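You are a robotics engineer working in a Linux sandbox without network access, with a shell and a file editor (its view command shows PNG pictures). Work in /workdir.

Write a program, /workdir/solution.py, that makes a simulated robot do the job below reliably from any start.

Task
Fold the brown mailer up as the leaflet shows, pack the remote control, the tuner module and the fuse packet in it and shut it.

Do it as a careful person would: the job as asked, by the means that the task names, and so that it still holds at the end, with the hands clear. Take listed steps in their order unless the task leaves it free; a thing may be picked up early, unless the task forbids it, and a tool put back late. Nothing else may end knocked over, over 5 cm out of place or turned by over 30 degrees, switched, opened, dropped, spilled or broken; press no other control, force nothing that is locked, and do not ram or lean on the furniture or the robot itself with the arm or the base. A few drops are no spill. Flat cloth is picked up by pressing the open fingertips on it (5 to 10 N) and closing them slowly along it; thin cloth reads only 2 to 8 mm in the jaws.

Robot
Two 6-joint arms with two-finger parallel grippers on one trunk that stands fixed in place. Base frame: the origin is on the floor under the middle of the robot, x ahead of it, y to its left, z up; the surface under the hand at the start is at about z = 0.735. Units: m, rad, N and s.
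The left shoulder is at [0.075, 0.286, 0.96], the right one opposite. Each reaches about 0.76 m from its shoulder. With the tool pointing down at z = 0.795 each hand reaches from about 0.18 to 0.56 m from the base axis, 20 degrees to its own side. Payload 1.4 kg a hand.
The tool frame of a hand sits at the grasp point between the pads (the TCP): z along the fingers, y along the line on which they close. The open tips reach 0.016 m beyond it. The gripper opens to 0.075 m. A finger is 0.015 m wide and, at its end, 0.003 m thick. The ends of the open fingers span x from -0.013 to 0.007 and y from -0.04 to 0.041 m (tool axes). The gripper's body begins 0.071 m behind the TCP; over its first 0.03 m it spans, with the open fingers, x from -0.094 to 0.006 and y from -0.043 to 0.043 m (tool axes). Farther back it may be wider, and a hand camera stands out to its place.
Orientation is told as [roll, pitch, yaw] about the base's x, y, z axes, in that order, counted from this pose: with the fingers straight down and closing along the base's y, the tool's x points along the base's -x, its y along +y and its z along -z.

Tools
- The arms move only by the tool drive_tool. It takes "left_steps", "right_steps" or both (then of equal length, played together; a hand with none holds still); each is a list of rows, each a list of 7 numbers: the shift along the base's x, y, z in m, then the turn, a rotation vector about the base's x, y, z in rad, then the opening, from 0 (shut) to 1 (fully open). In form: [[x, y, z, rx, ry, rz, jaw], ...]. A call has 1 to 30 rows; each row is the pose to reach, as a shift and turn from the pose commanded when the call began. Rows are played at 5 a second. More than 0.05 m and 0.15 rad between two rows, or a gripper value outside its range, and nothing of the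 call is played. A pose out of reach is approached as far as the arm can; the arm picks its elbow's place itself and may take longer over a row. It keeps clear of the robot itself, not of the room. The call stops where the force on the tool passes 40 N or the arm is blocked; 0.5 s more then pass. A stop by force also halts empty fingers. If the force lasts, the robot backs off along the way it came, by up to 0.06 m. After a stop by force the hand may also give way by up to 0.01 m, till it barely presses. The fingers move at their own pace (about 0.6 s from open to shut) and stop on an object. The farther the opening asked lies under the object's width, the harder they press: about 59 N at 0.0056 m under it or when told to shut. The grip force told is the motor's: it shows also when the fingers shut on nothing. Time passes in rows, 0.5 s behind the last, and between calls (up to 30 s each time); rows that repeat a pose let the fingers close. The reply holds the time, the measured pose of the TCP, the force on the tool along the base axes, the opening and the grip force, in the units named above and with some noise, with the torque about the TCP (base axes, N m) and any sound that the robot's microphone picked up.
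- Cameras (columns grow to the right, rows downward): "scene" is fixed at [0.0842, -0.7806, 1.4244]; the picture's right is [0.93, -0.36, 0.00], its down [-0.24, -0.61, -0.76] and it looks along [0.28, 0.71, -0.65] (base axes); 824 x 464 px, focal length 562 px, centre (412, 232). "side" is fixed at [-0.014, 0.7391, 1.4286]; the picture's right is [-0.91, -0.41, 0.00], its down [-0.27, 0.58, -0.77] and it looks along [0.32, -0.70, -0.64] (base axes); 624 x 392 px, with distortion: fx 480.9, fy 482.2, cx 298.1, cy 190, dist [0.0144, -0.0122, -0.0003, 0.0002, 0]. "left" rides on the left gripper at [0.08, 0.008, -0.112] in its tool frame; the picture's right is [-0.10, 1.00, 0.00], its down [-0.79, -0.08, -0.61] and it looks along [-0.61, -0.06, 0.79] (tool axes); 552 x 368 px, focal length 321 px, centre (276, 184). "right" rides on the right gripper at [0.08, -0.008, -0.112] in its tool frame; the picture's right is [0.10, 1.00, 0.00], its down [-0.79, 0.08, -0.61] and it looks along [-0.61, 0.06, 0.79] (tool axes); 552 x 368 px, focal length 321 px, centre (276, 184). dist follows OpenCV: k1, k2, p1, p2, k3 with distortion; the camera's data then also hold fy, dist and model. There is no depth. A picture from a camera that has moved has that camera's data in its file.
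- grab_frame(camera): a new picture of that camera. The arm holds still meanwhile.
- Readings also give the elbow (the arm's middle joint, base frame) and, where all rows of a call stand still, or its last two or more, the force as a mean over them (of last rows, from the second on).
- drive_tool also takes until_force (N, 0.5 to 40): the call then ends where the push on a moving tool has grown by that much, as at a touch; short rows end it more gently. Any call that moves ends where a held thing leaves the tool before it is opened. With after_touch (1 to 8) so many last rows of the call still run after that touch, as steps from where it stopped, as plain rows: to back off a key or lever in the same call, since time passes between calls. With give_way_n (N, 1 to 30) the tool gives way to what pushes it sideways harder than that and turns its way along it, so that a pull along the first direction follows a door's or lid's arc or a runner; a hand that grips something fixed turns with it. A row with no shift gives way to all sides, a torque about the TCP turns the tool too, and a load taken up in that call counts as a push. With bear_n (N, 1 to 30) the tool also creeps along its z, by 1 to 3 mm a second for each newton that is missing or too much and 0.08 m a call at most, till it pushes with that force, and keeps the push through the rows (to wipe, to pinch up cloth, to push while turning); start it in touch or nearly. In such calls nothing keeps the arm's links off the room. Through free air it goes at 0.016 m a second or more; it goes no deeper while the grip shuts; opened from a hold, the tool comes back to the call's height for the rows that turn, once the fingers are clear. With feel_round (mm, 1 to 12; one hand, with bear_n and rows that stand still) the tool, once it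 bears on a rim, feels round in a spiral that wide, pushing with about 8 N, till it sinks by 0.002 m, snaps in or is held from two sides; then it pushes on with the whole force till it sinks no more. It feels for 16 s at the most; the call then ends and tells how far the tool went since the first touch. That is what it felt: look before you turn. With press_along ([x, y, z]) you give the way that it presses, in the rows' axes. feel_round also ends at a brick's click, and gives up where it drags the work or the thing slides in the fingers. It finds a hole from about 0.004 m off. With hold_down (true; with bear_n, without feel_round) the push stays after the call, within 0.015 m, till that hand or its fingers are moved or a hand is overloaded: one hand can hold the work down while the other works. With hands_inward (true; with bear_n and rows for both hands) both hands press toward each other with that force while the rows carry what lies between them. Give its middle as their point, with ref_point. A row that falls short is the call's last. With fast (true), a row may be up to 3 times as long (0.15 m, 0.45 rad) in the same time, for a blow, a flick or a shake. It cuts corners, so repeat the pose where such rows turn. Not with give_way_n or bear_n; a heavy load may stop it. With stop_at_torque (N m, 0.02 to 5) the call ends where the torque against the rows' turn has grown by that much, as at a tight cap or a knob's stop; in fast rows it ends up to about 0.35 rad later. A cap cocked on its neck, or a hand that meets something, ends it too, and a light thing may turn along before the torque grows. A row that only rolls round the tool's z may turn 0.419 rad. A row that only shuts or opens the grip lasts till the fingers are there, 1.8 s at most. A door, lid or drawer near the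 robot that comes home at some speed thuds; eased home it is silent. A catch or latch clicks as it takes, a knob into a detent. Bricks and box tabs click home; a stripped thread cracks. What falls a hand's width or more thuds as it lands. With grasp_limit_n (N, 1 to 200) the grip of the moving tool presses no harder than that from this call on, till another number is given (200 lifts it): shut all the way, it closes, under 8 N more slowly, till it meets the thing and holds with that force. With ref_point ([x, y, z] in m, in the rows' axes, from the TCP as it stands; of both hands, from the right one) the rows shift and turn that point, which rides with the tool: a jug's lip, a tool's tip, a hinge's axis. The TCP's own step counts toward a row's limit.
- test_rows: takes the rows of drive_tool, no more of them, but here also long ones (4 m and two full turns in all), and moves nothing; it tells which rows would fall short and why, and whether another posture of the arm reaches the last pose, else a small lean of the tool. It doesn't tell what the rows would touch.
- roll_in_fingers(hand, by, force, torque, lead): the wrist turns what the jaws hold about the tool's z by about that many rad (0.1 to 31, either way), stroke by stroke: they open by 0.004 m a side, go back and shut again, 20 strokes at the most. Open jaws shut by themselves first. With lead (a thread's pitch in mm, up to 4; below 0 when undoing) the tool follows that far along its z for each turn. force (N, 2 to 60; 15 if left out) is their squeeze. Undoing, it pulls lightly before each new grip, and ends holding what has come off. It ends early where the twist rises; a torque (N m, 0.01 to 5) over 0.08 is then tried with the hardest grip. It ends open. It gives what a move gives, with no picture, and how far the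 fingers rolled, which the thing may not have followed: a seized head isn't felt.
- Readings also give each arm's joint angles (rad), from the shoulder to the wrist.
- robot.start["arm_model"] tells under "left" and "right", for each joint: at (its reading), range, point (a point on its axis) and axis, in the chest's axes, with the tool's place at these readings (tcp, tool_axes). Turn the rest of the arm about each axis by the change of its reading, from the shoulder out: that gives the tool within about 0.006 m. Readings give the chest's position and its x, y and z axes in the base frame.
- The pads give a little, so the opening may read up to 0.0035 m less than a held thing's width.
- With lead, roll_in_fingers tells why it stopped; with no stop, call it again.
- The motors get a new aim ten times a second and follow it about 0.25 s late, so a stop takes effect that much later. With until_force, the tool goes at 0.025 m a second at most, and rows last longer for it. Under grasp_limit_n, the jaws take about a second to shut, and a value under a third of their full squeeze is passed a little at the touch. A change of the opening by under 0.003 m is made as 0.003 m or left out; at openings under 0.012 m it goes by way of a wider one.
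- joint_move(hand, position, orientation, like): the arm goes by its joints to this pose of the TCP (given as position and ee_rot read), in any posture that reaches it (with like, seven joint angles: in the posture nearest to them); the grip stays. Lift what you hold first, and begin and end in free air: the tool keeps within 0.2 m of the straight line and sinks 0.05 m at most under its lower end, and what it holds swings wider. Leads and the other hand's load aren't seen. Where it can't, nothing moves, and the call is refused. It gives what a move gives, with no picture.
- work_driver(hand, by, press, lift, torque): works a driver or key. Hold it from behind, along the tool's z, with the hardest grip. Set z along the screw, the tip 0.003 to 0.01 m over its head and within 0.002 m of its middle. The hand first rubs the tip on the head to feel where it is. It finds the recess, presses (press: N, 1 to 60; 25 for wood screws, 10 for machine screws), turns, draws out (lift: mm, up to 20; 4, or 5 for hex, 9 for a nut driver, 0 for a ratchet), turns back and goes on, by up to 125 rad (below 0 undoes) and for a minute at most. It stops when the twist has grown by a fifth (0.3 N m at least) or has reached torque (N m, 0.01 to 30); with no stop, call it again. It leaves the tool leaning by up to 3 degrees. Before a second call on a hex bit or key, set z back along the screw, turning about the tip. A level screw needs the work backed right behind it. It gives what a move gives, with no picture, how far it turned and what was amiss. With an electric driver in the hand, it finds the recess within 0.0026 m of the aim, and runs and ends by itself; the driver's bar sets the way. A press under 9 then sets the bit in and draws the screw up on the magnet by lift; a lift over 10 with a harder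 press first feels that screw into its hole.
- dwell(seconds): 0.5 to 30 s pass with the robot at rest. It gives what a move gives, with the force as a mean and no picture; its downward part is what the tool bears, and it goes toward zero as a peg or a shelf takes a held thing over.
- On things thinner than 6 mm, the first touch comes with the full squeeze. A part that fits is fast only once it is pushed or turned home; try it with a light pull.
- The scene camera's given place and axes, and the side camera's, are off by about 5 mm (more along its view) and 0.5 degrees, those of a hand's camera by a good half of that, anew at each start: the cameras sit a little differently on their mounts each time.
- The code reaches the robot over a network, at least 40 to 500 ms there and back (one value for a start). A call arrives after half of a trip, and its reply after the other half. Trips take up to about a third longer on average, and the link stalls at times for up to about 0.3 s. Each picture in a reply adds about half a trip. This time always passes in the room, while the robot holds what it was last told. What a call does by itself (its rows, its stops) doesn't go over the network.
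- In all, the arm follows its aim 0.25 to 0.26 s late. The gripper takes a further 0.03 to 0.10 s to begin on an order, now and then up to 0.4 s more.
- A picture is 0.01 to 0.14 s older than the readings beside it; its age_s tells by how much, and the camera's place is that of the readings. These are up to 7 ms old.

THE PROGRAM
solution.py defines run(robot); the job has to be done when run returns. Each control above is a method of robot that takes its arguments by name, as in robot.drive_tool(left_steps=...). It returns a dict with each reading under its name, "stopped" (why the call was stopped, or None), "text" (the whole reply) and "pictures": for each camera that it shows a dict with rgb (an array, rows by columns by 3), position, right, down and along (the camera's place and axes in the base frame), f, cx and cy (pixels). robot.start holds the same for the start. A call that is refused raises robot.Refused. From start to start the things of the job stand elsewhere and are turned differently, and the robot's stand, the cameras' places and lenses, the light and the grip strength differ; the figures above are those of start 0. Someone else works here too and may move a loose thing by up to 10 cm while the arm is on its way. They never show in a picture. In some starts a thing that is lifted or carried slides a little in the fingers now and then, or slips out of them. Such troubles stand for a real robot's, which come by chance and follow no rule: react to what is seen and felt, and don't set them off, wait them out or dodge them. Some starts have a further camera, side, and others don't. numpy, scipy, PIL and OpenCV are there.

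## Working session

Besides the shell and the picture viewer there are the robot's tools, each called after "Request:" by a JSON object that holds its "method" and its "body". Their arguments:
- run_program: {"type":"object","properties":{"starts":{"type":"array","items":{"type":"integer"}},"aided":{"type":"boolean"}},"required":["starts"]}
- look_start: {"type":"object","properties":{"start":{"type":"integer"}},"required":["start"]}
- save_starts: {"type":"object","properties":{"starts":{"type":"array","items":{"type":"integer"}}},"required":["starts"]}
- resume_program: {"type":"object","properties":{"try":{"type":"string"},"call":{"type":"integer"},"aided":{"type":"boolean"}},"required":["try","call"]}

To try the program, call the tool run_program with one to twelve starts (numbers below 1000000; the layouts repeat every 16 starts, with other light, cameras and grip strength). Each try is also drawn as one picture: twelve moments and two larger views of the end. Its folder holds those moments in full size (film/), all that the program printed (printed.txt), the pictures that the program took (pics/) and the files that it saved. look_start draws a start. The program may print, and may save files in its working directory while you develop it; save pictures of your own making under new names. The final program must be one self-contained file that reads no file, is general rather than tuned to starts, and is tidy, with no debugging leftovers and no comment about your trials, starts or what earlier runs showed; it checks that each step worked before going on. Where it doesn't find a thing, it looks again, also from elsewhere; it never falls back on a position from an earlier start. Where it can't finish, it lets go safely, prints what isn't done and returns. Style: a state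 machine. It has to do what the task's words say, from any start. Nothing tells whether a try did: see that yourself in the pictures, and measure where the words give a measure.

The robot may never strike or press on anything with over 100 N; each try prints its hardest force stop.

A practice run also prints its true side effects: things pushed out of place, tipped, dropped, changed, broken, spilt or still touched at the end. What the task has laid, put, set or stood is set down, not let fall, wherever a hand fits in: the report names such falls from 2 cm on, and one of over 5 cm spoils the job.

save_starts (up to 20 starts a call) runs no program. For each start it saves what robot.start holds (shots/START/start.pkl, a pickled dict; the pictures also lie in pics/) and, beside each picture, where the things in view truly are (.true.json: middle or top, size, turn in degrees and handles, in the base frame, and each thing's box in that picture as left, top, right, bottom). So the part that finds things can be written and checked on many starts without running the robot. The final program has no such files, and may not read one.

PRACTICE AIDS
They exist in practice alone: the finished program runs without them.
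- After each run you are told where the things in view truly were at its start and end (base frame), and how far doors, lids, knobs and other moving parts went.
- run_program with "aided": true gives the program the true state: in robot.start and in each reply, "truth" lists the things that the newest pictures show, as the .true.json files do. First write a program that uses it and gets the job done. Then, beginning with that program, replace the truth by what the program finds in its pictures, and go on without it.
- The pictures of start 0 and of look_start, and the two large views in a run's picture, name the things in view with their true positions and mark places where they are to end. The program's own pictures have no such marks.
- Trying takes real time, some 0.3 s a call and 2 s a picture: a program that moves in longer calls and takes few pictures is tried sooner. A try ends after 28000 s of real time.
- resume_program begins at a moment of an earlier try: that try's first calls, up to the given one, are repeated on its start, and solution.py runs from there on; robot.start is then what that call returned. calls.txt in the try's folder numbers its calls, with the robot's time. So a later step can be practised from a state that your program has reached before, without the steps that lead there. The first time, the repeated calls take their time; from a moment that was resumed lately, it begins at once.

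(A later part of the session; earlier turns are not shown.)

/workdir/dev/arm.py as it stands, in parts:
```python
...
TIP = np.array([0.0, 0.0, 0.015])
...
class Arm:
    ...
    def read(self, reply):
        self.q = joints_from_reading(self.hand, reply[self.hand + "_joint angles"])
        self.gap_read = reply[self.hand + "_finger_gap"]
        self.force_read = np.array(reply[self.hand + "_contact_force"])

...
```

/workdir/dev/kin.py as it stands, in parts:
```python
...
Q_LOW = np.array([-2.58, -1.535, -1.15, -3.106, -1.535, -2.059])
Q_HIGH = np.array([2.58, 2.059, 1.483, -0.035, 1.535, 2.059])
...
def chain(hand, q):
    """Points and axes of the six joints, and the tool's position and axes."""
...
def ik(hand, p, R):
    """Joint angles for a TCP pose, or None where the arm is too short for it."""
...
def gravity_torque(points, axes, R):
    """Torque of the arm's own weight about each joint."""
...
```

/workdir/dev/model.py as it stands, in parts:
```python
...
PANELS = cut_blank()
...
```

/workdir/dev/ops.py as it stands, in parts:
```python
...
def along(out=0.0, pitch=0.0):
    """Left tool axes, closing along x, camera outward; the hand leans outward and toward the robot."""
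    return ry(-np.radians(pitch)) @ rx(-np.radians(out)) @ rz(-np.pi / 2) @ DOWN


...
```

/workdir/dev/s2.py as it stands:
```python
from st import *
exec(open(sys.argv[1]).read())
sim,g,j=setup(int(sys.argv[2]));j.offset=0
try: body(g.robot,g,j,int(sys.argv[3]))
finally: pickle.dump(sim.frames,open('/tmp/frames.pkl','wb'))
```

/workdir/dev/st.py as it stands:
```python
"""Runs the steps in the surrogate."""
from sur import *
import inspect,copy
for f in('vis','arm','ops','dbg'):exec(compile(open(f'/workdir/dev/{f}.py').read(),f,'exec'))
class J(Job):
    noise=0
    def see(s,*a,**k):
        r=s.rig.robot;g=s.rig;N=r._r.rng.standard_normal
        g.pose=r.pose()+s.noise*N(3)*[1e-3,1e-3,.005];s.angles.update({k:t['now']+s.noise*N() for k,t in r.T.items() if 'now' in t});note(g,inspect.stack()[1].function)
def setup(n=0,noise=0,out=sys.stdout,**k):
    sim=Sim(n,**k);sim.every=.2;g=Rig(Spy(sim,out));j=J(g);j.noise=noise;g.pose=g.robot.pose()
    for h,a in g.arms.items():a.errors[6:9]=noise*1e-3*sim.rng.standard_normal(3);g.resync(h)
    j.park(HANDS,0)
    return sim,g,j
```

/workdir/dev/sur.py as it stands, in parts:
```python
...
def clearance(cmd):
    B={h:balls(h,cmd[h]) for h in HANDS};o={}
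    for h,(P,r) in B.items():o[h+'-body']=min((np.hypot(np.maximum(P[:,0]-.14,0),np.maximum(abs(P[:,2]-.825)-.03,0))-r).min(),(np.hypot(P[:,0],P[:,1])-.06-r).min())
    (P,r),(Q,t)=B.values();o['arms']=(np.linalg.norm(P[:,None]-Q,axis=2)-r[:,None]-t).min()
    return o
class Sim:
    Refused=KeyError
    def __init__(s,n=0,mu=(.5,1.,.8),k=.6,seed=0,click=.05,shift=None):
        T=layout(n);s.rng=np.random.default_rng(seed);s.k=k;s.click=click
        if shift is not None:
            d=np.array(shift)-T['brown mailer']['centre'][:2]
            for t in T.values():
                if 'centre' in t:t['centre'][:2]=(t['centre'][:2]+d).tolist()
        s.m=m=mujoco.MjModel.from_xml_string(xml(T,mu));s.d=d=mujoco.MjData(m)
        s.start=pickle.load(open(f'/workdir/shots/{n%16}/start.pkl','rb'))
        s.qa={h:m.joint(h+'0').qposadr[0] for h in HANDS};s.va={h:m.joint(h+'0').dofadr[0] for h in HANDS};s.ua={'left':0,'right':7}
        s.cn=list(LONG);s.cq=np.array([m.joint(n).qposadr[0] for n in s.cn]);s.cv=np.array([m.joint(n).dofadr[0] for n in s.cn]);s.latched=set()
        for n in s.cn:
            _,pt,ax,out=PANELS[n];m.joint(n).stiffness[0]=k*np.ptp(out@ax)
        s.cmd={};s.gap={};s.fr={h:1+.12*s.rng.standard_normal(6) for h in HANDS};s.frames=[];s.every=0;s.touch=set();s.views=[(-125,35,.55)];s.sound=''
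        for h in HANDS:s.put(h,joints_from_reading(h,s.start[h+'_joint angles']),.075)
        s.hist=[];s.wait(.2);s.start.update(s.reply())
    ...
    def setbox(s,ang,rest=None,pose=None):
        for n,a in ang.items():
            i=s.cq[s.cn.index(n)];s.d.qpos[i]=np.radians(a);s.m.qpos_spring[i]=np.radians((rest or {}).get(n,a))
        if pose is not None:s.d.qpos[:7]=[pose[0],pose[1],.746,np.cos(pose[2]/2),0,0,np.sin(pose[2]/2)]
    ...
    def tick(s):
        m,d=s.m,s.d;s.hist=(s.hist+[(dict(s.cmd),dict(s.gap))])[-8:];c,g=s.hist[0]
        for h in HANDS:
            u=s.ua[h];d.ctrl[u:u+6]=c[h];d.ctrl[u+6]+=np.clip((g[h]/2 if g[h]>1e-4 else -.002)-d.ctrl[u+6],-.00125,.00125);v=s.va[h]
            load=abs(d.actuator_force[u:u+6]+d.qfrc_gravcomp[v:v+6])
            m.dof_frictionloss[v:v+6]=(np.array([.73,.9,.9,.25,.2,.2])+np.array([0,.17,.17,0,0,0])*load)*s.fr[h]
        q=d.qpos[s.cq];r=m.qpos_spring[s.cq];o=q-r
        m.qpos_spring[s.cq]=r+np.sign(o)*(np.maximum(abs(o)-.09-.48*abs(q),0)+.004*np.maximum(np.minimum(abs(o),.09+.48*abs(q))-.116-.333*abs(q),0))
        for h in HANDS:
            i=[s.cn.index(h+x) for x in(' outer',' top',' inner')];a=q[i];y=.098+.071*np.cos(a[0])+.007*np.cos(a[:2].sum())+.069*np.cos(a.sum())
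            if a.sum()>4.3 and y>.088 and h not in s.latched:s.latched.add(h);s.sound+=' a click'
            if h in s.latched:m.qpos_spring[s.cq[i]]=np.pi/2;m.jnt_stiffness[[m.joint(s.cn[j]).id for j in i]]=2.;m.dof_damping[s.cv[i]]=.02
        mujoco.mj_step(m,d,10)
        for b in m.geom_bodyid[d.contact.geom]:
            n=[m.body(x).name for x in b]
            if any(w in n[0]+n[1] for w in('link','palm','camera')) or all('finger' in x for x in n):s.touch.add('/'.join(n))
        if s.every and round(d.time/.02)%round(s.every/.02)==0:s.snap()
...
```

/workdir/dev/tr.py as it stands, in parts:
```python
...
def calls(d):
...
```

Request:
{"method": "run_program", "body": {"starts": [12,11,8,13], "aided": true}}

```text
start 12: the program ran to its end; ended at 90 s after 56 calls; force stops 0; side effects: pk mailer is still touched; pk mailer back is still touched; picture: runs/010_start12/film.png
truly, at the start (base frame, m): brown mailer middle [0.367, -0.02, 0.747], turned -90.0 degrees; remote control middle [0.41, 0.402, 0.754], turned 123.0 degrees; brown mailer inside top [0.371, -0.02, 0.749], turned -90.0 degrees; tuner module middle [0.517, -0.24, 0.754], turned 100.0 degrees; fuse packet middle [0.377, -0.439, 0.754], turned -29.0 degrees; brown mailer right inner wall middle [0.367, -0.231, 0.747], turned to -0.0 degrees (shut 90.0, open 0.0); brown mailer right wall top middle [0.367, -0.193, 0.747], turned to -0.0 degrees (shut 90.0, open 0.0); brown mailer right outer wall middle [0.367, -0.154, 0.747], turned to 0.0 degrees (shut 90.0, open 0.0); brown mailer right front ear middle [0.276, -0.14, 0.747], turned to -0.0 degrees (shut 90.0, open 0.0); brown mailer right back ear middle [0.458, -0.14, 0.747], turned to 0.0 degrees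 (shut 90.0, open 0.0); brown mailer front wall middle [0.275, -0.02, 0.747], turned to 0.0 degrees (shut 90.0, open 0.0); brown mailer right lid wing middle [0.549, -0.134, 0.747], turned to 0.0 degrees (shut 90.0, open 0.0); brown mailer left inner wall middle [0.367, 0.191, 0.747], turned to -0.0 degrees (shut 90.0, open 0.0); black work board middle [0.447, -0.02, 0.74], turned -90.0 degrees; brown mailer back wall middle [0.459, -0.02, 0.747], turned to -0.0 degrees (shut 90.0, open 0.0); brown mailer left wall top middle [0.367, 0.153, 0.747], turned to -0.0 degrees (shut 90.0, open 0.0)
truly, at the end (base frame, m): brown mailer middle [0.39, -0.027, 0.747], turned -79.0 degrees; remote control middle [0.41, 0.402, 0.754], turned 123.0 degrees; brown mailer inside top [0.394, -0.026, 0.749], turned -79.0 degrees; tuner module middle [0.532, -0.238, 0.754], turned 96.0 degrees; fuse packet middle [0.377, -0.439, 0.754], turned -29.0 degrees; brown mailer right front ear middle [0.328, -0.162, 0.762], turned to 0.0 degrees (shut 90.0, open 0.0); brown mailer left back ear middle [0.455, 0.109, 0.747], turned to 0.1 degrees (shut 90.0, open 0.0); brown mailer right outer wall middle [0.417, -0.158, 0.748], turned to 0.4 degrees (shut 90.0, open 0.0); black work board middle [0.447, -0.02, 0.74], turned -90.0 degrees; brown mailer back wall middle [0.481, -0.008, 0.747], turned to 0.0 degrees (shut 90.0, open 0.0); brown mailer left outer wall middle [0.364, 0.105, 0.747], turned to 0.0 degrees (shut 90.0, open 0.0); brown mailer right wall top middle [0.425, -0.196, 0.748], turned to 0.3 degrees (shut 90.0, open 0.0); brown mailer right inner wall middle [0.432, -0.233, 0.748], turned to 0.2 degrees (shut 90.0, open 0.0); brown mailer left wall top middle [0.356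, 0.143, 0.747], turned to 0.0 degrees (shut 90.0, open 0.0); brown mailer front wall middle [0.303, -0.044, 0.762], turned to 24.7 degrees (shut 90.0, open 0.0); brown mailer left lid wing middle [0.546, 0.121, 0.747], turned to 0.1 degrees (shut 90.0, open 0.0)
truly, parts that move: brown mailer right inner wall turns from 90 (shut) to 0 (open) degrees: -0 at the start, -0 to 0.2 on the way, 0.2 at the end; brown mailer right wall top turns from 90 (shut) to 0 (open) degrees: -0 at the start, -0 to 0.3 on the way, 0.3 at the end; brown mailer right outer wall turns from 90 (shut) to 0 (open) degrees: 0 at the start, 0 to 0.4 on the way, 0.4 at the end; brown mailer right front ear turns from 90 (shut) to 0 (open) degrees: -0 at the start, -0 to -0 on the way, 0 at the end; brown mailer right back ear turns from 90 (shut) to 0 (open) degrees: 0 at the start, 0 to 0.3 on the way, 0.3 at the end; brown mailer front wall turns from 90 (shut) to 0 (open) degrees: 0 at the start, 0 to 46.9 on the way, 24.7 at the end; brown mailer right lid wing turns from 90 (shut) to 0 (open) degrees: 0 at the start, 0 to 0 on the way, 0 at the end; brown mailer left inner wall turns from 90 (shut) to 0 (open) degrees: -0 at the start, -0 to -0 on the way, 0 at the end

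start 11: the program ran to its end; ended at 88 s after 53 calls; force stops 0; side effects: pk mailer is still touched; picture: runs/010_start11/film.png
truly, at the start (base frame, m): brown mailer middle [0.361, -0.005, 0.747], turned -89.0 degrees; remote control middle [0.348, 0.371, 0.754], turned 121.0 degrees; brown mailer inside top [0.365, -0.004, 0.749], turned -89.0 degrees; tuner module middle [0.524, -0.369, 0.754], turned 142.0 degrees; fuse packet middle [0.392, -0.407, 0.754], turned 145.0 degrees; brown mailer left inner wall middle [0.359, 0.207, 0.747], turned to -0.0 degrees (shut 90.0, open 0.0); brown mailer left wall top middle [0.359, 0.168, 0.747], turned to -0.0 degrees (shut 90.0, open 0.0); brown mailer left outer wall middle [0.359, 0.129, 0.747], turned to 0.0 degrees (shut 90.0, open 0.0); brown mailer left front ear middle [0.269, 0.115, 0.747], turned to -0.0 degrees (shut 90.0, open 0.0); brown mailer left back ear middle [0.45, 0.116, 0.747], turned to 0.0 degrees (shut 90.0, open 0.0); brown mailer right inner wall middle [0.363, -0.216, 0.747], turned to -0.0 degrees (shut 90.0, open 0.0)
truly, at the end (base frame, m): brown mailer middle [0.381, -0.001, 0.747], turned -100.0 degrees; remote control middle [0.348, 0.371, 0.754], turned 121.0 degrees; brown mailer inside top [0.385, -0.001, 0.749], turned -100.0 degrees; tuner module middle [0.524, -0.369, 0.754], turned 142.0 degrees; fuse packet middle [0.392, -0.407, 0.754], turned 145.0 degrees; brown mailer left front ear middle [0.315, 0.132, 0.761], turned to -0.0 degrees (shut 90.0, open 0.0); brown mailer right back ear middle [0.45, -0.135, 0.747], turned to 0.2 degrees (shut 90.0, open 0.0); brown mailer left outer wall middle [0.404, 0.131, 0.747], turned to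 0.3 degrees (shut 90.0, open 0.0); black work board middle [0.441, -0.004, 0.74], turned -89.0 degrees; brown mailer back wall middle [0.472, -0.016, 0.747], turned to 0.0 degrees (shut 90.0, open 0.0); brown mailer left wall top middle [0.41, 0.17, 0.748], turned to -0.1 degrees (shut 90.0, open 0.0); brown mailer right outer wall middle [0.359, -0.133, 0.747], turned to 0.0 degrees (shut 90.0, open 0.0); brown mailer left inner wall middle [0.417, 0.207, 0.748], turned to -0.1 degrees (shut 90.0, open 0.0); brown mailer right wall top middle [0.352, -0.171, 0.747], turned to 0.0 degrees (shut 90.0, open 0.0); brown mailer front wall middle [0.294, 0.014, 0.761], turned to 23.2 degrees (shut 90.0, open 0.0); brown mailer right lid wing middle [0.542, -0.143, 0.747], turned to 0.1 degrees (shut 90.0, open 0.0)
truly, parts that move: brown mailer left inner wall turns from 90 (shut) to 0 (open) degrees: -0 at the start, -0.1 to -0 on the way, -0.1 at the end; brown mailer left wall top turns from 90 (shut) to 0 (open) degrees: -0 at the start, -0.1 to -0 on the way, -0.1 at the end; brown mailer left outer wall turns from 90 (shut) to 0 (open) degrees: 0 at the start, 0 to 0.3 on the way, 0.3 at the end; brown mailer left front ear turns from 90 (shut) to 0 (open) degrees: -0 at the start, -0 to -0 on the way, -0 at the end; brown mailer left back ear turns from 90 (shut) to 0 (open) degrees: 0 at the start, 0 to 0.3 on the way, 0.3 at the end; brown mailer right inner wall turns from 90 (shut) to 0 (open) degrees: -0 at the start, -0 to -0 on the way, -0 at the end; brown mailer right outer wall turns from 90 (shut) to 0 (open) degrees: 0 at the start, 0 to 0.1 on the way, 0 at the end; brown mailer right front ear turns from 90 (shut) to 0 (open) degrees: -0 at the start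, -0 to -0 on the way, 0 at the end

start 8: the program ran to its end; ended at 46 s after 36 calls; force stops 0; side effects: pk mailer is still touched; pk mailer back is still touched; picture: runs/010_start8/film.png
truly, at the start (base frame, m): brown mailer middle [0.36, 0.005, 0.747], turned -90.0 degrees; remote control middle [0.419, 0.387, 0.754], turned -159.0 degrees; brown mailer inside top [0.364, 0.005, 0.749], turned -90.0 degrees; tuner module middle [0.575, -0.282, 0.754], turned 179.0 degrees; fuse packet middle [0.358, -0.346, 0.754], turned -142.0 degrees; brown mailer left front ear middle [0.269, 0.124, 0.747], turned to -0.0 degrees (shut 90.0, open 0.0); brown mailer right front ear middle [0.271, -0.116, 0.747], turned to -0.0 degrees (shut 90.0, open 0.0); brown mailer right wall top middle [0.362, -0.168, 0.747], turned to -0.0 degrees (shut 90.0, open 0.0); brown mailer right outer wall middle [0.361, -0.129, 0.747], turned to 0.0 degrees (shut 90.0, open 0.0); brown mailer right inner wall middle [0.362, -0.206, 0.747], turned to -0.0 degrees (shut 90.0, open 0.0); brown mailer front wall middle [0.269, 0.004, 0.747], turned to 0.0 degrees (shut 90.0, open 0.0); brown mailer left outer wall middle [0.359, 0.139, 0.747], turned to 0.0 degrees (shut 90.0, open 0.0); brown mailer left wall top middle [0.359, 0.178, 0.747], turned to -0.0 degrees (shut 90.0, open 0.0); brown mailer left inner wall middle [0.359, 0.216, 0.747], turned to -0.0 degrees (shut 90.0, open 0.0); brown mailer right back ear middle [0.452, -0.115, 0.747], turned to 0.0 degrees (shut 90.0, open 0.0); brown mailer left back ear middle [0.45, 0.125, 0.747], turned to 0.0 degrees (shut 90.0, open 0.0)
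truly, at the end (base frame, m): brown mailer middle [0.366, 0.002, 0.747], turned -87.0 degrees; remote control middle [0.419, 0.387, 0.754], turned -159.0 degrees; brown mailer inside top [0.37, 0.002, 0.749], turned -87.0 degrees; tuner module middle [0.575, -0.282, 0.754], turned 179.0 degrees; fuse packet middle [0.358, -0.346, 0.754], turned -142.0 degrees; brown mailer left back ear middle [0.45, 0.127, 0.747], turned to 0.1 degrees (shut 90.0, open 0.0); black work board middle [0.441, 0.005, 0.74], turned -90.0 degrees; brown mailer right front ear middle [0.283, -0.123, 0.747], turned to 0.0 degrees (shut 90.0, open 0.0); brown mailer back wall middle [0.458, 0.007, 0.747], turned to -0.0 degrees (shut 90.0, open 0.0); brown mailer left outer wall middle [0.359, 0.136, 0.747], turned to 0.0 degrees (shut 90.0, open 0.0); brown mailer front wall middle [0.275, -0.003, 0.747], turned to -0.0 degrees (shut 90.0, open 0.0); brown mailer left wall top middle [0.357, 0.175, 0.747], turned to -0.0 degrees (shut 90.0, open 0.0); brown mailer left lid wing middle [0.542, 0.126, 0.747], turned to 0.1 degrees (shut 90.0, open 0.0); brown mailer lid middle [0.549, 0.012, 0.747], turned to 0.0 degrees (shut 90.0, open 0.0); brown mailer right outer wall middle [0.374, -0.132, 0.747], turned to 0.1 degrees (shut 90.0, open 0.0); brown mailer left inner wall middle [0.354, 0.213, 0.747], turned to -0.0 degrees (shut 90.0, open 0.0)
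truly, parts that move: brown mailer left front ear turns from 90 (shut) to 0 (open) degrees: -0 at the start, -0 to -0 on the way, 0 at the end; brown mailer right front ear turns from 90 (shut) to 0 (open) degrees: -0 at the start, -0 to -0 on the way, 0 at the end; brown mailer right wall top turns from 90 (shut) to 0 (open) degrees: -0 at the start, -0 to -0 on the way, -0 at the end; brown mailer right outer wall turns from 90 (shut) to 0 (open) degrees: 0 at the start, 0 to 0.1 on the way, 0.1 at the end; brown mailer right inner wall turns from 90 (shut) to 0 (open) degrees: -0 at the start, -0 to -0 on the way, -0 at the end; brown mailer front wall turns from 90 (shut) to 0 (open) degrees: 0 at the start, 0 to 7.3 on the way, -0 at the end; brown mailer left outer wall turns from 90 (shut) to 0 (open) degrees: 0 at the start, 0 to 0 on the way, 0 at the end; brown mailer left wall top turns from 90 (shut) to 0 (open) degrees: -0 at the start, -0 to -0 on the way, -0 at the end

start 13: the program ran to its end; ended at 100 s after 56 calls; force stops 0; side effects: pk mailer is still touched; pk mailer back is still touched; picture: runs/010_start13/film.png
truly, at the start (base frame, m): brown mailer middle [0.361, -0.002, 0.747], turned -91.0 degrees; remote control middle [0.435, 0.416, 0.754], turned -142.0 degrees; brown mailer inside top [0.365, -0.002, 0.749], turned -91.0 degrees; tuner module middle [0.471, -0.368, 0.754], turned 106.0 degrees; fuse packet middle [0.304, -0.357, 0.754], turned 150.0 degrees; brown mailer right inner wall middle [0.359, -0.214, 0.747], turned to -0.0 degrees (shut 90.0, open 0.0); brown mailer left outer wall middle [0.362, 0.132, 0.747], turned to 0.0 degrees (shut 90.0, open 0.0); brown mailer left front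 ear middle [0.272, 0.119, 0.747], turned to -0.0 degrees (shut 90.0, open 0.0); brown mailer right wall top middle [0.359, -0.175, 0.747], turned to -0.0 degrees (shut 90.0, open 0.0); brown mailer left wall top middle [0.363, 0.17, 0.747], turned to -0.0 degrees (shut 90.0, open 0.0); brown mailer left inner wall middle [0.363, 0.209, 0.747], turned to -0.0 degrees (shut 90.0, open 0.0); brown mailer right outer wall middle [0.359, -0.136, 0.747], turned to 0.0 degrees (shut 90.0, open 0.0); brown mailer front wall middle [0.269, -0.001, 0.747], turned to 0.0 degrees (shut 90.0, open 0.0); brown mailer left back ear middle [0.453, 0.117, 0.747], turned to 0.0 degrees (shut 90.0, open 0.0); brown mailer right back ear middle [0.45, -0.124, 0.747], turned to 0.0 degrees (shut 90.0, open 0.0); brown mailer right front ear middle [0.269, -0.122, 0.747], turned to -0.0 degrees (shut 90.0, open 0.0)
truly, at the end (base frame, m): brown mailer middle [0.383, 0.001, 0.747], turned -101.0 degrees; remote control middle [0.436, 0.416, 0.754], turned -142.0 degrees; brown mailer inside top [0.387, 0.001, 0.749], turned -101.0 degrees; tuner module middle [0.471, -0.368, 0.754], turned 106.0 degrees; fuse packet middle [0.304, -0.357, 0.754], turned 150.0 degrees; brown mailer left front ear middle [0.322, 0.137, 0.762], turned to -0.0 degrees (shut 90.0, open 0.0); brown mailer right back ear middle [0.448, -0.134, 0.747], turned to 0.1 degrees (shut 90.0, open 0.0); brown mailer left outer wall middle [0.41, 0.133, 0.747], turned to 0.2 degrees (shut 90.0, open 0.0); black work board middle [0.441, -0.003, 0.74], turned -91.0 degrees; brown mailer back wall middle [0.473, -0.017, 0.747], turned to 0.0 degrees (shut 90.0, open 0.0); brown mailer left wall top middle [0.418, 0.171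, 0.748], turned to -0.1 degrees (shut 90.0, open 0.0); brown mailer right outer wall middle [0.356, -0.13, 0.747], turned to 0.0 degrees (shut 90.0, open 0.0); brown mailer left inner wall middle [0.425, 0.208, 0.748], turned to -0.1 degrees (shut 90.0, open 0.0); brown mailer right wall top middle [0.349, -0.168, 0.747], turned to -0.0 degrees (shut 90.0, open 0.0); brown mailer front wall middle [0.297, 0.019, 0.763], turned to 25.6 degrees (shut 90.0, open 0.0); brown mailer right lid wing middle [0.539, -0.146, 0.747], turned to 0.1 degrees (shut 90.0, open 0.0)
truly, parts that move: brown mailer right inner wall turns from 90 (shut) to 0 (open) degrees: -0 at the start, -0 to -0 on the way, -0 at the end; brown mailer left outer wall turns from 90 (shut) to 0 (open) degrees: 0 at the start, 0 to 0.2 on the way, 0.2 at the end; brown mailer left front ear turns from 90 (shut) to 0 (open) degrees: -0 at the start, -0 to -0 on the way, -0 at the end; brown mailer right wall top turns from 90 (shut) to 0 (open) degrees: -0 at the start, -0 to -0 on the way, -0 at the end; brown mailer left wall top turns from 90 (shut) to 0 (open) degrees: -0 at the start, -0.1 to -0 on the way, -0.1 at the end; brown mailer left inner wall turns from 90 (shut) to 0 (open) degrees: -0 at the start, -0.1 to -0 on the way, -0.1 at the end; brown mailer right outer wall turns from 90 (shut) to 0 (open) degrees: 0 at the start, 0 to 0 on the way, 0 at the end; brown mailer front wall turns from 90 (shut) to 0 (open) degrees: 0 at the start, 0 to 46.8 on the way, 25.6 at the end
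```

```bash
cd /workdir; for s in 12 11 8 13; do echo "== $s"; cut -c1-330 runs/010_start$s/log.txt; done
```

```text
== 12
16 offset (-3,-13,0)
36 front 0 -12 6 (-1,-3)(0,7)-0.0/0 (0,-3)(-8,1)-0.0/0 (-0,-3)(-8,0)0.0/0 (0,-2)(-6,-3)5.3/0 (0,-4)(-6,-3)7.4/0 (1,-6)(-6,-4)11.3/1 (33,2)(-0,-1)-0.0/0 (1,-1,17) 
49 front 0 -12 11 (1,-3)(-0,5)-0.0/0 (4,-3)(-12,1)0.6/0 (6,-2)(-11,0)0.8/0 (8,0)(-9,-2)7.0/0 (9,-3)(-8,-3)8.0/0 (10,-6)(-9,-4)11.4/0 (10,-9)(-9,-4)16.3/1 (57,0)(-0,-1)4.8/0 (8,-4,70) front=5
63 front 0 0 8 (-4,-3)(-0,8)4.8/0 (0,-2)(-10,1)4.5/0 (1,-1)(-9,1)5.4/0 (2,-1)(-8,-1)9.2/0 (2,-3)(-8,-2)11.6/0 (2,-4)(-7,-2)17.3/0 (1,-6)(-7,-2)22.5/0 (0,-8)(-7,-2)33.7/0 (-2,-9)(-5,-2)46.9/0 (10,-5,87) front=19
63 body l(-3,6,-8)F(-0,1,23) r(-1,-2,-1)F(0,-0,-0) (377,-25,0) 5 
70 body l(2,7,-8)F(2,1,22) r(-0,3,-1)F(2,1,-0) (390,-26,0) 11 front=25
74 body l(1,7,-8)F(3,1,22) r(-13,-3,-15)F(-2,1,1) (390,-27,0) 11 
82 body l(1,7,-8)F(2,1,21) r(-2,1,-2)F(-0,1,-2) (390,-27,0) 11 
89 front_ear l(0,6,-8)F(2,2,22) r(-1,2,-2)F(2,1,-1) (390,-27,0) 11 
== 11
16 offset (-12,-10,-17)
33 front 25 -12 6 (-8,-3)(0,8)-0.0/0 (3,-2)(-8,1)0.0/0 (33,6)(-1,1)-0.0/0 (0,1,0) 
47 front 25 -12 11 (-7,-3)(-1,7)-0.0/0 (4,-3)(-11,1)-0.0/0 (4,-3)(-12,1)0.0/0 (4,-3)(-9,-2)3.6/0 (5,-5)(-10,-3)6.5/0 (5,-8)(-10,-3)9.8/0 (4,-11)(-8,-4)14.8/1 (7,-14)(-2,-4)5.6/0 (47,-4)(-1,-2)4.2/0 (3,2,-35) front=4
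62 front 25 0 8 (-9,-3)(-2,12)4.2/0 (2,-3)(-10,3)3.7/0 (2,-3)(-9,1)3.7/0 (1,-5)(-8,-2)6.5/0 (3,-5)(-7,-2)10.2/0 (2,-7)(-6,-3)14.7/0 (1,-9)(-6,-4)20.9/0 (-0,-10)(-5,-4)32.2/0 (-5,-14)(-5,-3)43.0/0 (4,2,-35) front=17
62 body l(-2,1,-1)F(0,1,1) r(-6,-5,-8)F(-0,-1,21) (365,-3,0) -1 
69 body l(-3,2,-3)F(2,-2,-1) r(-1,-6,-8)F(3,-2,22) (382,-1,0) -10 front=23
73 body l(-10,6,-14)F(-0,-1,2) r(-1,-6,-8)F(2,-1,21) (382,-1,0) -10 
80 body l(-2,2,-3)F(2,-1,0) r(-1,-6,-8)F(3,-2,21) (381,-1,0) -10 
88 front_ear l(-5,2,-3)F(2,-1,-1) r(-2,-6,-8)F(3,-1,21) (381,-1,0) -10 
== 8
13 offset (-8,10,0)
29 front 25 -25 6 (-7,-3)(1,6)-0.0/0 (3,-4)(-8,1)-0.0/0 (3,-3)(-8,1)0.3/0 (36,7)(0,-1)0.8/0 (1,0,17) 
38 front 25 -25 11 (-5,-3)(0,6)0.8/0 (4,-5)(-14,1)0.2/0 (5,-4)(-12,0)0.2/0 (7,-3)(-9,-3)5.9/0 (9,-6)(-10,-3)7.3/0 (81,9)(1,-0)-0.0/0 (6,-3,52) 
46 front 25 -35 8 (-1,-3)(0,5)-0.0/0 (2,-5)(-10,2)-0.0/0 (3,-3)(-8,0)-0.0/0 (54,2)(0,-1)-0.0/0 (6,-3,52) 
== 13
17 offset (0,-1,17)
41 front 12 -5 6 (-2,-2)(-0,6)-0.0/0 (1,-2)(-7,-0)-0.0/0 (1,-1)(-7,1)0.8/0 (2,-2)(-6,-2)4.3/0 (1,-4)(-5,-3)6.5/0 (1,-6)(-6,-4)10.5/0 (27,6)(-1,-2)-0.0/0 (0,0,0) 
55 front 12 -5 11 (1,-2)(-1,6)-0.0/0 (4,-2)(-11,-0)-0.0/0 (5,-2)(-10,1)0.0/0 (5,-3)(-10,-2)3.9/0 (5,-4)(-9,-3)6.8/0 (6,-6)(-9,-5)10.4/0 (5,-9)(-8,-4)14.9/1 (43,3)(1,-1)3.6/0 (3,1,-17) front=4
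72 front 12 -18 11 (-0,-3)(1,4)3.6/0 (3,-3)(-12,2)3.8/0 (3,-3)(-11,1)4.0/0 (3,-2)(-10,-1)8.7/0 (4,-4)(-11,-2)11.4/0 (5,-6)(-10,-2)15.3/0 (5,-10)(-10,-3)20.1/0 (4,-11)(-8,-2)31.6/0 (3,-10)(-9,1)46.8/0 (7,2,-52) front=20
72 body l(0,2,-1)F(1,-1,-0) r(-5,-3,-9)F(-0,-1,22) (368,0,0) -4 
79 body l(-2,2,-2)F(2,-2,-0) r(-1,-4,-9)F(2,0,21) (383,1,0) -11 front=26
83 body l(-10,5,-14)F(-2,-0,2) r(-1,-4,-10)F(2,-0,21) (383,1,0) -11 
92 body l(-2,0,-2)F(1,-2,-2) r(-1,-4,-9)F(1,0,21) (383,1,0) -11 
100 front_ear l(-5,1,-3)F(2,-2,-1) r(-1,-4,-10)F(2,-1,21) (383,1,0) -11 
```

```bash
cd /workdir/dev
cat > frc.py <<'E'
from tr import *
K=np.array([80.,80,80,10,10,10]);PL=np.array([0.007,0.009,0.009,0.023,0.018,0.018]);PP=np.array([0,.0021,.0021,0,0,0])
def force(h,q0,C,q1):
    pts,ax,p,R=chain(h,q1);tip=p+R[:,2]*.015;J=np.cross(ax,tip-pts)
    hd=np.zeros(6)
    for a,b in zip(C,C[1:]):hd=np.clip(hd+(b-a)/(2*PL),-1,1)
    e=C[-1]-q1;play=PL+PP*abs(K*e-gravity_torque(pts,ax,R));sg=K*play*(.2+.8*(1-abs(hd)))
    F=np.linalg.lstsq(J/sg[:,None],K*(e-play*hd)/sg,rcond=None)[0]
    return tip,F
if __name__=='__main__':
  np.set_printoptions(precision=1)
  for a in sys.argv[1:]:
    d,t0,t1=a.split(',');print(a)
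    for h,q0,C,q1,r in calls('../runs/'+d):
      if float(t0)<=r['t']<=float(t1):
        tip,F=force(h,q0,C,q1);print('%.0f'%r['t'],h[0],(tip*1e3).round(),F,{''.join(w[0] for w in t['name'].split()[2:]):round(t['now']) for t in r['truth'] if abs(t.get('now',0))>3})
E
python3 frc.py 007_start8,22,53 007_start11,26,50 007_start13,28,50 010_start12,52,63
```

```text
007_start8,22,53
22 r [ 276. -142.  786.] [ 0.1  3.7 -1.9] {'rfe': 39}
23 r [ 276. -137.  792.] [-0.2  3.9 -0.9] {'rfe': 48}
25 r [ 274. -180.  767.] [0.5 0.5 1.2] {'rfe': 20}
29 r [ 280. -102.  788.] [-0.  -0.5  1.7] {'rfe': 82}
31 r [ 286. -155.  790.] [-0.6 -0.1  0. ] {'rfe': 40}
33 r [ 278. -102.  789.] [ 0.3  1.  -0.3] {'rfe': 82}
35 r [ 286. -154.  791.] [-0.6 -0.1 -0. ] {'rfe': 42}
37 r [ 279. -103.  789.] [ 0.2  1.6 -0.7] {'rfe': 82}
48 r [ 286. -155.  790.] [-0.8  0.7 -0.8] {'rfe': 47}
50 r [280. -75. 779.] [-0.2  2.7 -3. ] {'rfe': 123}
52 r [ 286. -145.  806.] [-1.   1.3 -1.3] {'rfe': 62}
007_start11,26,50
26 r [ 446. -138.  775.] [0.2 4.6 0.9] {'rbe': 31}
27 r [ 446. -131.  783.] [-0.6  4.6 -1.5] {'rbe': 44}
29 r [ 441. -173.  753.] [0.5 0.6 2.1] {'rbe': 18}
34 r [446. -66. 772.] [0.4 0.3 0.3] {'rbe': 146}
36 r [ 451. -146.  809.] [-0.6  0.5 -0.4] {'rbe': 75}
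39 r [445. -60. 758.] [ 0.4  0.8 -1.8] {'rbe': 172}
42 r [ 453. -135.  816.] [-0.6  0.1 -0.3] {'rbe': 92}
45 r [446. -59. 755.] [ 0.7  0.4 -9.3] {'rbe': 172}
48 r [ 454. -135.  818.] [-0.3  0.7 -0.9] {'rbe': 98}
007_start13,28,50
29 r [ 357. -205.  808.] [ 0.3  3.7 -0.6] {'riw': 36, 'rwt': 23}
31 r [ 355. -264.  760.] [0.4 0.3 2.2] {'riw': 14, 'rwt': 7}
37 r [ 358. -181.  811.] [ 0.1  2.4 -1.1] {'riw': 38, 'rwt': 28, 'row': 16}
39 r [ 362. -260.  793.] [-1.1 -0.1  0.2] {'riw': 17, 'rwt': 10, 'row': 4}
45 r [ 362. -175.  800.] [-0.4 -0.4 -0.1] {'riw': 19, 'rwt': 13, 'row': 24}
48 r [355. -70. 808.] [-0.   1.6 -1.9] {'rwt': 11, 'riw': 14, 'row': 46}
010_start12,52,63
53 r [ 250. -113.  748.] [ 6.1 -0.1 -0.7] {'fw': 4}
54 r [ 250. -112.  750.] [ 8.1 -0.7 -4.5] {'fw': 5}
56 r [ 252. -112.  756.] [7.9 0.2 0.4] {'fw': 9}
57 r [ 252. -112.  759.] [7.5 0.6 3.8] {'fw': 12}
58 r [ 254. -112.  765.] [7.3 0.6 2.4] {'fw': 17}
59 r [ 256. -112.  772.] [6.9 0.5 2.7] {'fw': 22}
60 r [ 263. -112.  784.] [5.9 0.6 2.8] {'fw': 34}
62 r [ 273. -112.  796.] [4.8 0.6 1.9] {'fw': 47}
```

```bash
cd /workdir/dev && cat > /tmp/a.py <<'E'
import sys;sys.path.insert(0,'/workdir/dev')
from st import *
def ok(p,R):
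    q=ik('left',p-R@TIP,R)
    return q is not None and np.all(q>Q_LOW+.12) and np.all(q<Q_HIGH-.12) and clearance({'left':q,'right':q})['left-body']>0
for bx in(.31,.36,.41,.46):
  for y in(0,.06,.15):
    o=[]
    for z,off in((3,36),(35,0)):
      P=[a for a in range(-80,60,2) if ok(np.array([bx-.052,y,.746+z/1e3])-along(0,a)[:,1]*off/1e3,along(0,a))]
      o.append((min(P),max(P)))
    print(bx,y,o)
E
python3 /tmp/a.py
```

```text
0.31 0 [(-40, 6), (-34, 40)]
0.31 0.06 [(-46, 6), (-40, 40)]
0.31 0.15 [(-50, 6), (-46, 40)]
0.36 0 [(-32, 34), (-26, 52)]
0.36 0.06 [(-38, 34), (-32, 52)]
0.36 0.15 [(-42, 34), (-38, 52)]
0.41 0 [(-24, 56), (-18, 58)]
0.41 0.06 [(-30, 54), (-24, 58)]
0.41 0.15 [(-36, 52), (-30, 58)]
0.46 0 [(-16, 58), (-10, 58)]
0.46 0.06 [(-22, 58), (-16, 58)]
0.46 0.15 [(-28, 58), (-22, 58)]
```

```bash
cd /workdir/dev && python3 - <<'E'
s=open('sur.py').read()
s=s.replace("mu=(.5,1.,.8),k=.6","mu=eval(os.environ.get('MU','(.5,.8,.6)')),k=float(os.environ.get('K',1))")
s=s.replace("""        for n in s.cn:
            _,pt,ax,out=PANELS[n];m.joint(n).stiffness[0]=k*np.ptp(out@ax)
""","""        s.cj=np.array([m.joint(n).id for n in s.cn]);s.peak=np.full(len(s.cn),.173)
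        s.My=np.array([k*np.ptp(PANELS[n][3]@PANELS[n][2])*(1.8 if PANELS[n][2][1] else 1.2) for n in s.cn]);m.dof_damping[s.cv]=.03*s.My
""")
s=s.replace("q=d.qpos[s.cq];r=m.qpos_spring[s.cq];o=q-r\n","q=d.qpos[s.cq];r=m.qpos_spring[s.cq];o=q-r;s.peak=np.maximum(s.peak,abs(q));m.jnt_stiffness[s.cj]=s.My/(.09+.48*s.peak)\n")
s=s.replace("s.m.qpos_spring[i]=np.radians((rest or {}).get(n,a))","s.m.qpos_spring[i]=np.radians((rest or {}).get(n,a));s.peak[s.cn.index(n)]=.173+s.m.qpos_spring[i]/.55")
s=s.replace("m.jnt_stiffness[[m.joint(s.cn[j]).id for j in i]]=2.;m.dof_damping[s.cv[i]]=.02","m.jnt_stiffness[s.cj[i]]=5.;m.dof_damping[s.cv[i]]=.05")
open('sur.py','w').write(s)
E
for mu in "(.3,.5,.4)" "(.5,.7,.6)" "(.5,1.,.8)"; do echo $mu; for a in "12 0" "13 3" "8 2"; do MU=$mu python3 s2.py exp7.py $a | grep -v TOUCH| head -5| cut -c1-240 & done; wait; done; nproc
```

```text
(.3,.5,.4)
20 front 12 -5 6 (-5,-0)(-1,12)-0.1/0 (1,-0)(-6,5)-0.1/0 (1,-0)(-6,2)-0.1/0 (2,-2)(-5,-1)2.3/0 (29,7)(0,0)-0.0/0 (1,-0,-5) 
29 front 12 -5 11 (-3,-0)(-1,13)-0.0/0 (2,-0)(-10,6)-0.0/0 (2,-0)(-9,4)-0.1/0 (8,-2)(-8,-0)1.1/0 (64,18)(0,0)-0.1/0 (6,1,-45) 
37 front 12 -18 11 (-3,-0)(1,11)-0.0/0 (2,-1)(-9,5)-0.2/0 (4,-1)(-9,2)-0.1/0 (75,11)(0,0)-0.0/0 (10,1,-86) 
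20 front 25 -25 6 (-5,-1)(2,11)-0.1/0 (2,-1)(-5,2)-0.2/0 (2,-1)(-5,0)-0.2/0 (4,-2)(-4,0)0.1/0 (33,3)(0,0)-0.1/0 (1,-0,2) 
29 front 25 -25 11 (-4,-1)(0,5)-0.1/0 (3,-1)(-9,3)-0.1/0 (4,-1)(-9,1)-0.1/0 (7,-3)(-8,1)-0.1/0 (73,4)(0,0)-0.1/0 (4,-1,24) 
37 front 25 -35 8 (-2,-1)(1,6)-0.1/0 (2,-1)(-7,3)-0.1/0 (2,-0)(-7,1)-0.1/0 (46,-2)(-0,0)-0.1/0 (4,-1,27) 
21 front 0 -12 6 (-2,-0)(0,10)-0.1/0 (2,-0)(-6,2)-0.2/0 (2,-0)(-5,0)-0.0/0 (3,-3)(-5,-1)1.5/0 (34,2)(0,0)-0.1/0 (2,-1,12) 
28 front 0 -12 11 (-1,-0)(0,10)-0.1/0 (17,-0)(-7,1)0.0/0 (18,0)(-7,0)0.2/0 (13,-2,98) 
38 front 0 0 8 (-3,0)(-1,5)-0.0/0 (3,-0)(-7,1)-0.0/0 (6,1)(-6,-0)0.5/0 (7,-2)(-6,-1)2.3/0 (8,-3)(-5,-1)3.2/0 (48,12)(0,0)-0.0/0 (17,-2,142) 
(.5,.7,.6)
20 front 25 -25 6 (-5,-1)(2,11)-0.1/0 (2,-1)(-5,3)-0.2/0 (2,-1)(-5,1)-0.2/0 (3,-3)(-5,-0)0.2/0 (33,2)(0,0)-0.1/0 (0,-0,1) 
29 front 25 -25 11 (-4,-1)(0,5)-0.1/0 (3,-1)(-9,4)-0.2/0 (3,-1)(-9,1)-0.1/0 (3,-4)(-9,-0)1.2/0 (73,8)(0,0)-0.1/0 (1,-0,9) 
38 front 25 -35 8 (-0,-1)(1,5)-0.1/0 (2,-1)(-7,2)-0.2/0 (2,-1)(-7,0)-0.1/0 (3,-4)(-7,0)0.2/0 (48,-4)(0,0)-0.1/0 (2,-0,12) 
21 front 0 -12 6 (-4,-0)(-1,12)-0.1/0 (1,-0)(-6,1)-0.2/0 (1,-0)(-6,0)-0.1/0 (1,-3)(-6,-1)1.6/0 (34,2)(0,0)-0.1/0 (1,-0,4) 
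31 front 0 -12 11 (-2,-0)(-0,11)-0.1/0 (3,-0)(-10,3)-0.2/0 (6,-0)(-9,0)-0.0/0 (8,-3)(-9,-0)1.3/0 (9,-5)(-8,-1)3.4/0 (68,2)(0,0)-0.1/0 (7,-2,51) 
41 front 0 0 8 (-3,0)(-1,7)-0.1/0 (1,-0)(-8,2)-0.1/0 (1,-0)(-8,1)-0.1/0 (1,-3)(-7,-1)1.5/0 (2,-5)(-7,-2)3.9/0 (45,10)(0,0)-0.1/0 (8,-3,67) 
21 front 12 -5 6 (-5,-0)(-1,12)-0.1/0 (1,-0)(-6,5)-0.1/0 (1,-0)(-6,1)-0.0/0 (1,-2)(-5,-1)2.2/0 (1,-5)(-5,-2)4.3/0 (29,6)(0,0)-0.1/0 (0,0,-2) 
32 front 12 -5 11 (-1,-0)(-1,13)-0.0/0 (2,-0)(-10,4)-0.1/0 (2,-0)(-10,3)-0.0/0 (2,-3)(-9,-1)2.0/0 (2,-5)(-9,-1)3.9/0 (3,-8)(-8,-2)6.7/0 (57,12)(0,0)-0.1/0 (3,1,-24) 
43 front 12 -18 11 (-2,-0)(1,11)-0.0/0 (2,-1)(-9,5)-0.1/0 (2,-1)(-9,2)-0.1/0 (2,-3)(-10,-0)2.0/0 (3,-6)(-9,-1)3.3/0 (72,7)(0,0)-0.1/0 (5,1,-42) 
(.5,1.,.8)
20 front 25 -25 6 (-5,-1)(2,11)-0.1/0 (2,-1)(-4,3)-0.2/0 (2,-1)(-5,1)-0.2/0 (2,-3)(-5,-1)1.7/0 (33,3)(0,0)-0.1/0 (0,-0,0) 
31 front 25 -25 11 (-3,-1)(-0,4)-0.1/0 (2,-1)(-9,2)-0.2/0 (2,-1)(-10,1)-0.2/0 (2,-4)(-10,-0)1.5/0 (2,-6)(-10,-1)3.4/0 (3,-10)(-9,-2)5.8/0 (69,1)(0,0)-0.1/0 (2,-1,17) 
41 front 25 -35 8 (-2,-1)(1,6)-0.1/0 (1,-1)(-7,3)-0.1/0 (2,-1)(-7,1)-0.2/0 (2,-4)(-7,-0)1.2/0 (1,-7)(-8,-1)2.9/0 (49,-6)(0,0)-0.1/0 (2,-1,19) 
21 front 12 -5 6 (-5,-0)(-1,12)-0.1/0 (1,-0)(-6,3)-0.1/0 (1,-0)(-5,4)-0.1/0 (1,-2)(-5,-1)2.3/0 (1,-5)(-5,-2)4.2/0 (26,5)(0,0)-0.1/0 (0,0,-2) 
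34 front 12 -5 11 (-1,-0)(-1,13)-0.0/0 (2,-0)(-11,4)-0.2/0 (2,-0)(-10,3)-0.1/0 (2,-3)(-9,-0)2.0/0 (2,-5)(-9,-1)3.9/0 (2,-9)(-8,-2)6.7/0 (2,-13)(-7,-3)10.1/0 (49,5)(0,0)0.8/0 (4,2,-33) 
46 front 12 -18 11 (-2,-0)(1,11)0.8/0 (1,-1)(-10,4)0.7/0 (1,-1)(-10,2)0.6/0 (1,-2)(-11,-0)3.3/0 (1,-5)(-10,-1)4.7/0 (1,-9)(-10,-2)7.5/0 (70,4)(0,0)0.8/0 (6,3,-55) 
22 front 0 -12 6 (-2,-0)(0,10)-0.1/0 (1,-0)(-6,3)-0.2/0 (1,-0)(-6,0)-0.2/0 (1,-3)(-5,-1)1.6/0 (1,-5)(-5,-1)3.8/0 (33,2)(0,0)-0.1/0 (1,-0,4) 
33 front 0 -12 11 (-3,-0)(-0,11)-0.1/0 (1,-0)(-11,3)-0.1/0 (2,-0)(-10,0)-0.0/0 (3,-3)(-10,-0)1.3/0 (5,-6)(-10,-1)3.4/0 (6,-9)(-9,-2)6.3/0 (65,4)(0,0)-0.1/0 (6,-3,51) 
45 front 0 0 8 (-3,0)(-1,7)-0.1/0 (1,-0)(-8,2)-0.1/0 (1,-0)(-8,-0)-0.1/0 (1,-3)(-7,-1)1.5/0 (1,-5)(-7,-2)3.9/0 (1,-8)(-7,-3)7.5/0 (42,8)(0,0)-0.1/0 (8,-4,73) 
2
```

```bash
cd /workdir/dev && for km in ".5 (.5,.6,.5)" ".5 (.5,.9,.5)"; do set -- $km; echo $km; for a in "12 0" "13 3"; do K=$1 MU=$2 python3 s2.py exp7.py $a | grep -v TOUCH| head -5| cut -c1-240 >/tmp/o$(echo $a|tr -d ' ') & done; wait; cat /tmp/o120 /tmp/o133; done; python3 - <<'E'
import sys;sys.path.insert(0,'/workdir/dev')
from frc import *
import glob
np.set_printoptions(precision=1)
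for d in ['008_start5','008_start11','008_start12','008_start0']:
    print(d);print(''.join(l[:150].rstrip()+'\n' for l in open('/workdir/runs/'+d+'/log.txt') if 'raise' in l))
E
```

```text
.5 (.5,.6,.5)
22 front 0 -12 6 (-4,-0)(-1,12)-0.2/0 (1,-0)(-6,2)-0.2/0 (1,-0)(-6,0)-0.2/0 (1,-3)(-6,-0)2.0/0 (2,-4)(-5,-1)4.8/0 (34,2)(0,0)-0.1/0 (1,-1,8) 
30 front 0 -12 11 (-1,-0)(-1,11)-0.2/0 (6,-0)(-9,5)-0.2/0 (11,-0)(-8,0)0.0/0 (12,-3)(-8,-0)1.8/0 (9,-2,62) 
41 front 0 0 8 (-3,0)(-1,7)-0.1/0 (1,-0)(-8,2)-0.1/0 (2,0)(-7,-0)0.0/0 (3,-2)(-7,-0)2.0/0 (3,-3)(-7,-1)5.0/0 (3,-5)(-6,-1)8.3/0 (43,9)(0,0)-0.0/0 (11,-3,85) 
23 front 12 -5 6 (-5,-0)(-1,12)-0.2/0 (1,-0)(-6,3)-0.1/0 (1,-0)(-5,3)-0.1/0 (1,-2)(-5,-0)2.6/0 (1,-4)(-5,-1)5.2/0 (1,-5)(-5,-1)7.5/0 (26,4)(0,0)0.5/0 (0,0,-3) 
34 front 12 -5 11 (-2,-0)(-1,14)0.5/0 (2,-0)(-9,6)0.4/0 (2,-0)(-9,4)0.5/0 (2,-2)(-9,0)3.0/0 (3,-4)(-9,-0)5.3/0 (3,-7)(-8,-1)9.0/0 (56,11)(0,0)1.1/0 (3,1,-24) 
44 front 12 -18 11 (-3,-0)(1,11)1.1/0 (1,-1)(-9,4)1.0/0 (1,-1)(-9,2)0.9/0 (4,-2)(-9,0)3.7/0 (6,-5)(-9,0)5.2/0 (70,6)(0,0)1.1/0 (8,2,-67) 
.5 (.5,.9,.5)
24 front 0 -12 6 (-4,-0)(-1,12)-0.2/0 (1,-0)(-6,2)-0.2/0 (1,-0)(-6,0)-0.1/0 (1,-3)(-5,-0)2.0/0 (1,-4)(-5,-1)4.9/0 (1,-6)(-5,-1)9.2/0 (1,-7)(-5,-1)14.7/0 (25,-3)(0,0)8.3/0 (2,-1,14) front=8
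39 front 0 -12 11 (-1,-0)(0,10)8.3/0 (7,-0)(-10,2)8.3/0 (8,0)(-10,2)8.8/0 (9,-0)(-9,2)12.4/0 (10,-2)(-9,1)15.4/0 (11,-4)(-9,1)19.6/0 (12,-6)(-8,1)25.6/0 (12,-8)(-8,2)34.0/0 (9,-10)(-7,3)46.6/0 (10,-2,75) front=20
39 body l(-1,3,-0)F(1,2,27) r(-1,-1,-2)F(0,0,0) (377,-22,0) 4 
45 body l(-1,4,-0)F(2,2,24) r(-3,-1,-3)F(0,0,0) (381,-22,0) 5 front=67
49 body l(-1,4,-1)F(1,2,28) r(-24,-1,19)F(-7,-6,29) (381,-22,-0) 5 front=137 lfe=-33 rfe=-33
24 front 12 -5 6 (-5,-0)(-1,12)-0.1/0 (1,-0)(-5,5)-0.1/0 (1,-0)(-5,3)-0.1/0 (1,-2)(-5,-0)2.8/0 (1,-4)(-5,-1)5.1/0 (1,-6)(-5,-2)9.3/0 (-0,-6)(-5,-1)16.4/0 (27,-0)(0,0)3.2/0 (0,0,-3) front=3
38 front 12 -5 11 (-1,-0)(-1,13)3.2/0 (2,-0)(-10,4)3.1/0 (2,-0)(-10,2)3.1/0 (2,-2)(-9,0)6.1/0 (3,-4)(-9,0)8.4/0 (3,-6)(-9,-0)12.8/0 (2,-8)(-8,0)18.7/0 (0,-9)(-7,1)29.7/0 (-5,-12)(-7,3)40.6/0 (3,0,-20) front=17
38 body l(-1,2,-2)F(0,0,0) r(-3,-2,-0)F(-0,-1,26) (364,-2,0) -2 
45 body l(-1,0,-1)F(0,0,0) r(3,-4,-0)F(3,-4,30) (387,-2,0) -11 
48 body l(-12,6,-11)F(-1,2,11) r(3,-4,-0)F(3,-2,26) (387,-2,0) -11 
008_start5
85 raise_back l(-6,-1,-2)F(1,-0,-1) r(-7,3,2)F(-0,2,1) (416,-22,4) -1 lbe=79 back=43 rbe=79
100 raise_back l(-11,2,-8)F(-2,0,10) r(-2,-1,0)F(-2,1,-0) (388,-20,0) 1 lbe=86 back=88

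008_start11

008_start12

008_start0
```

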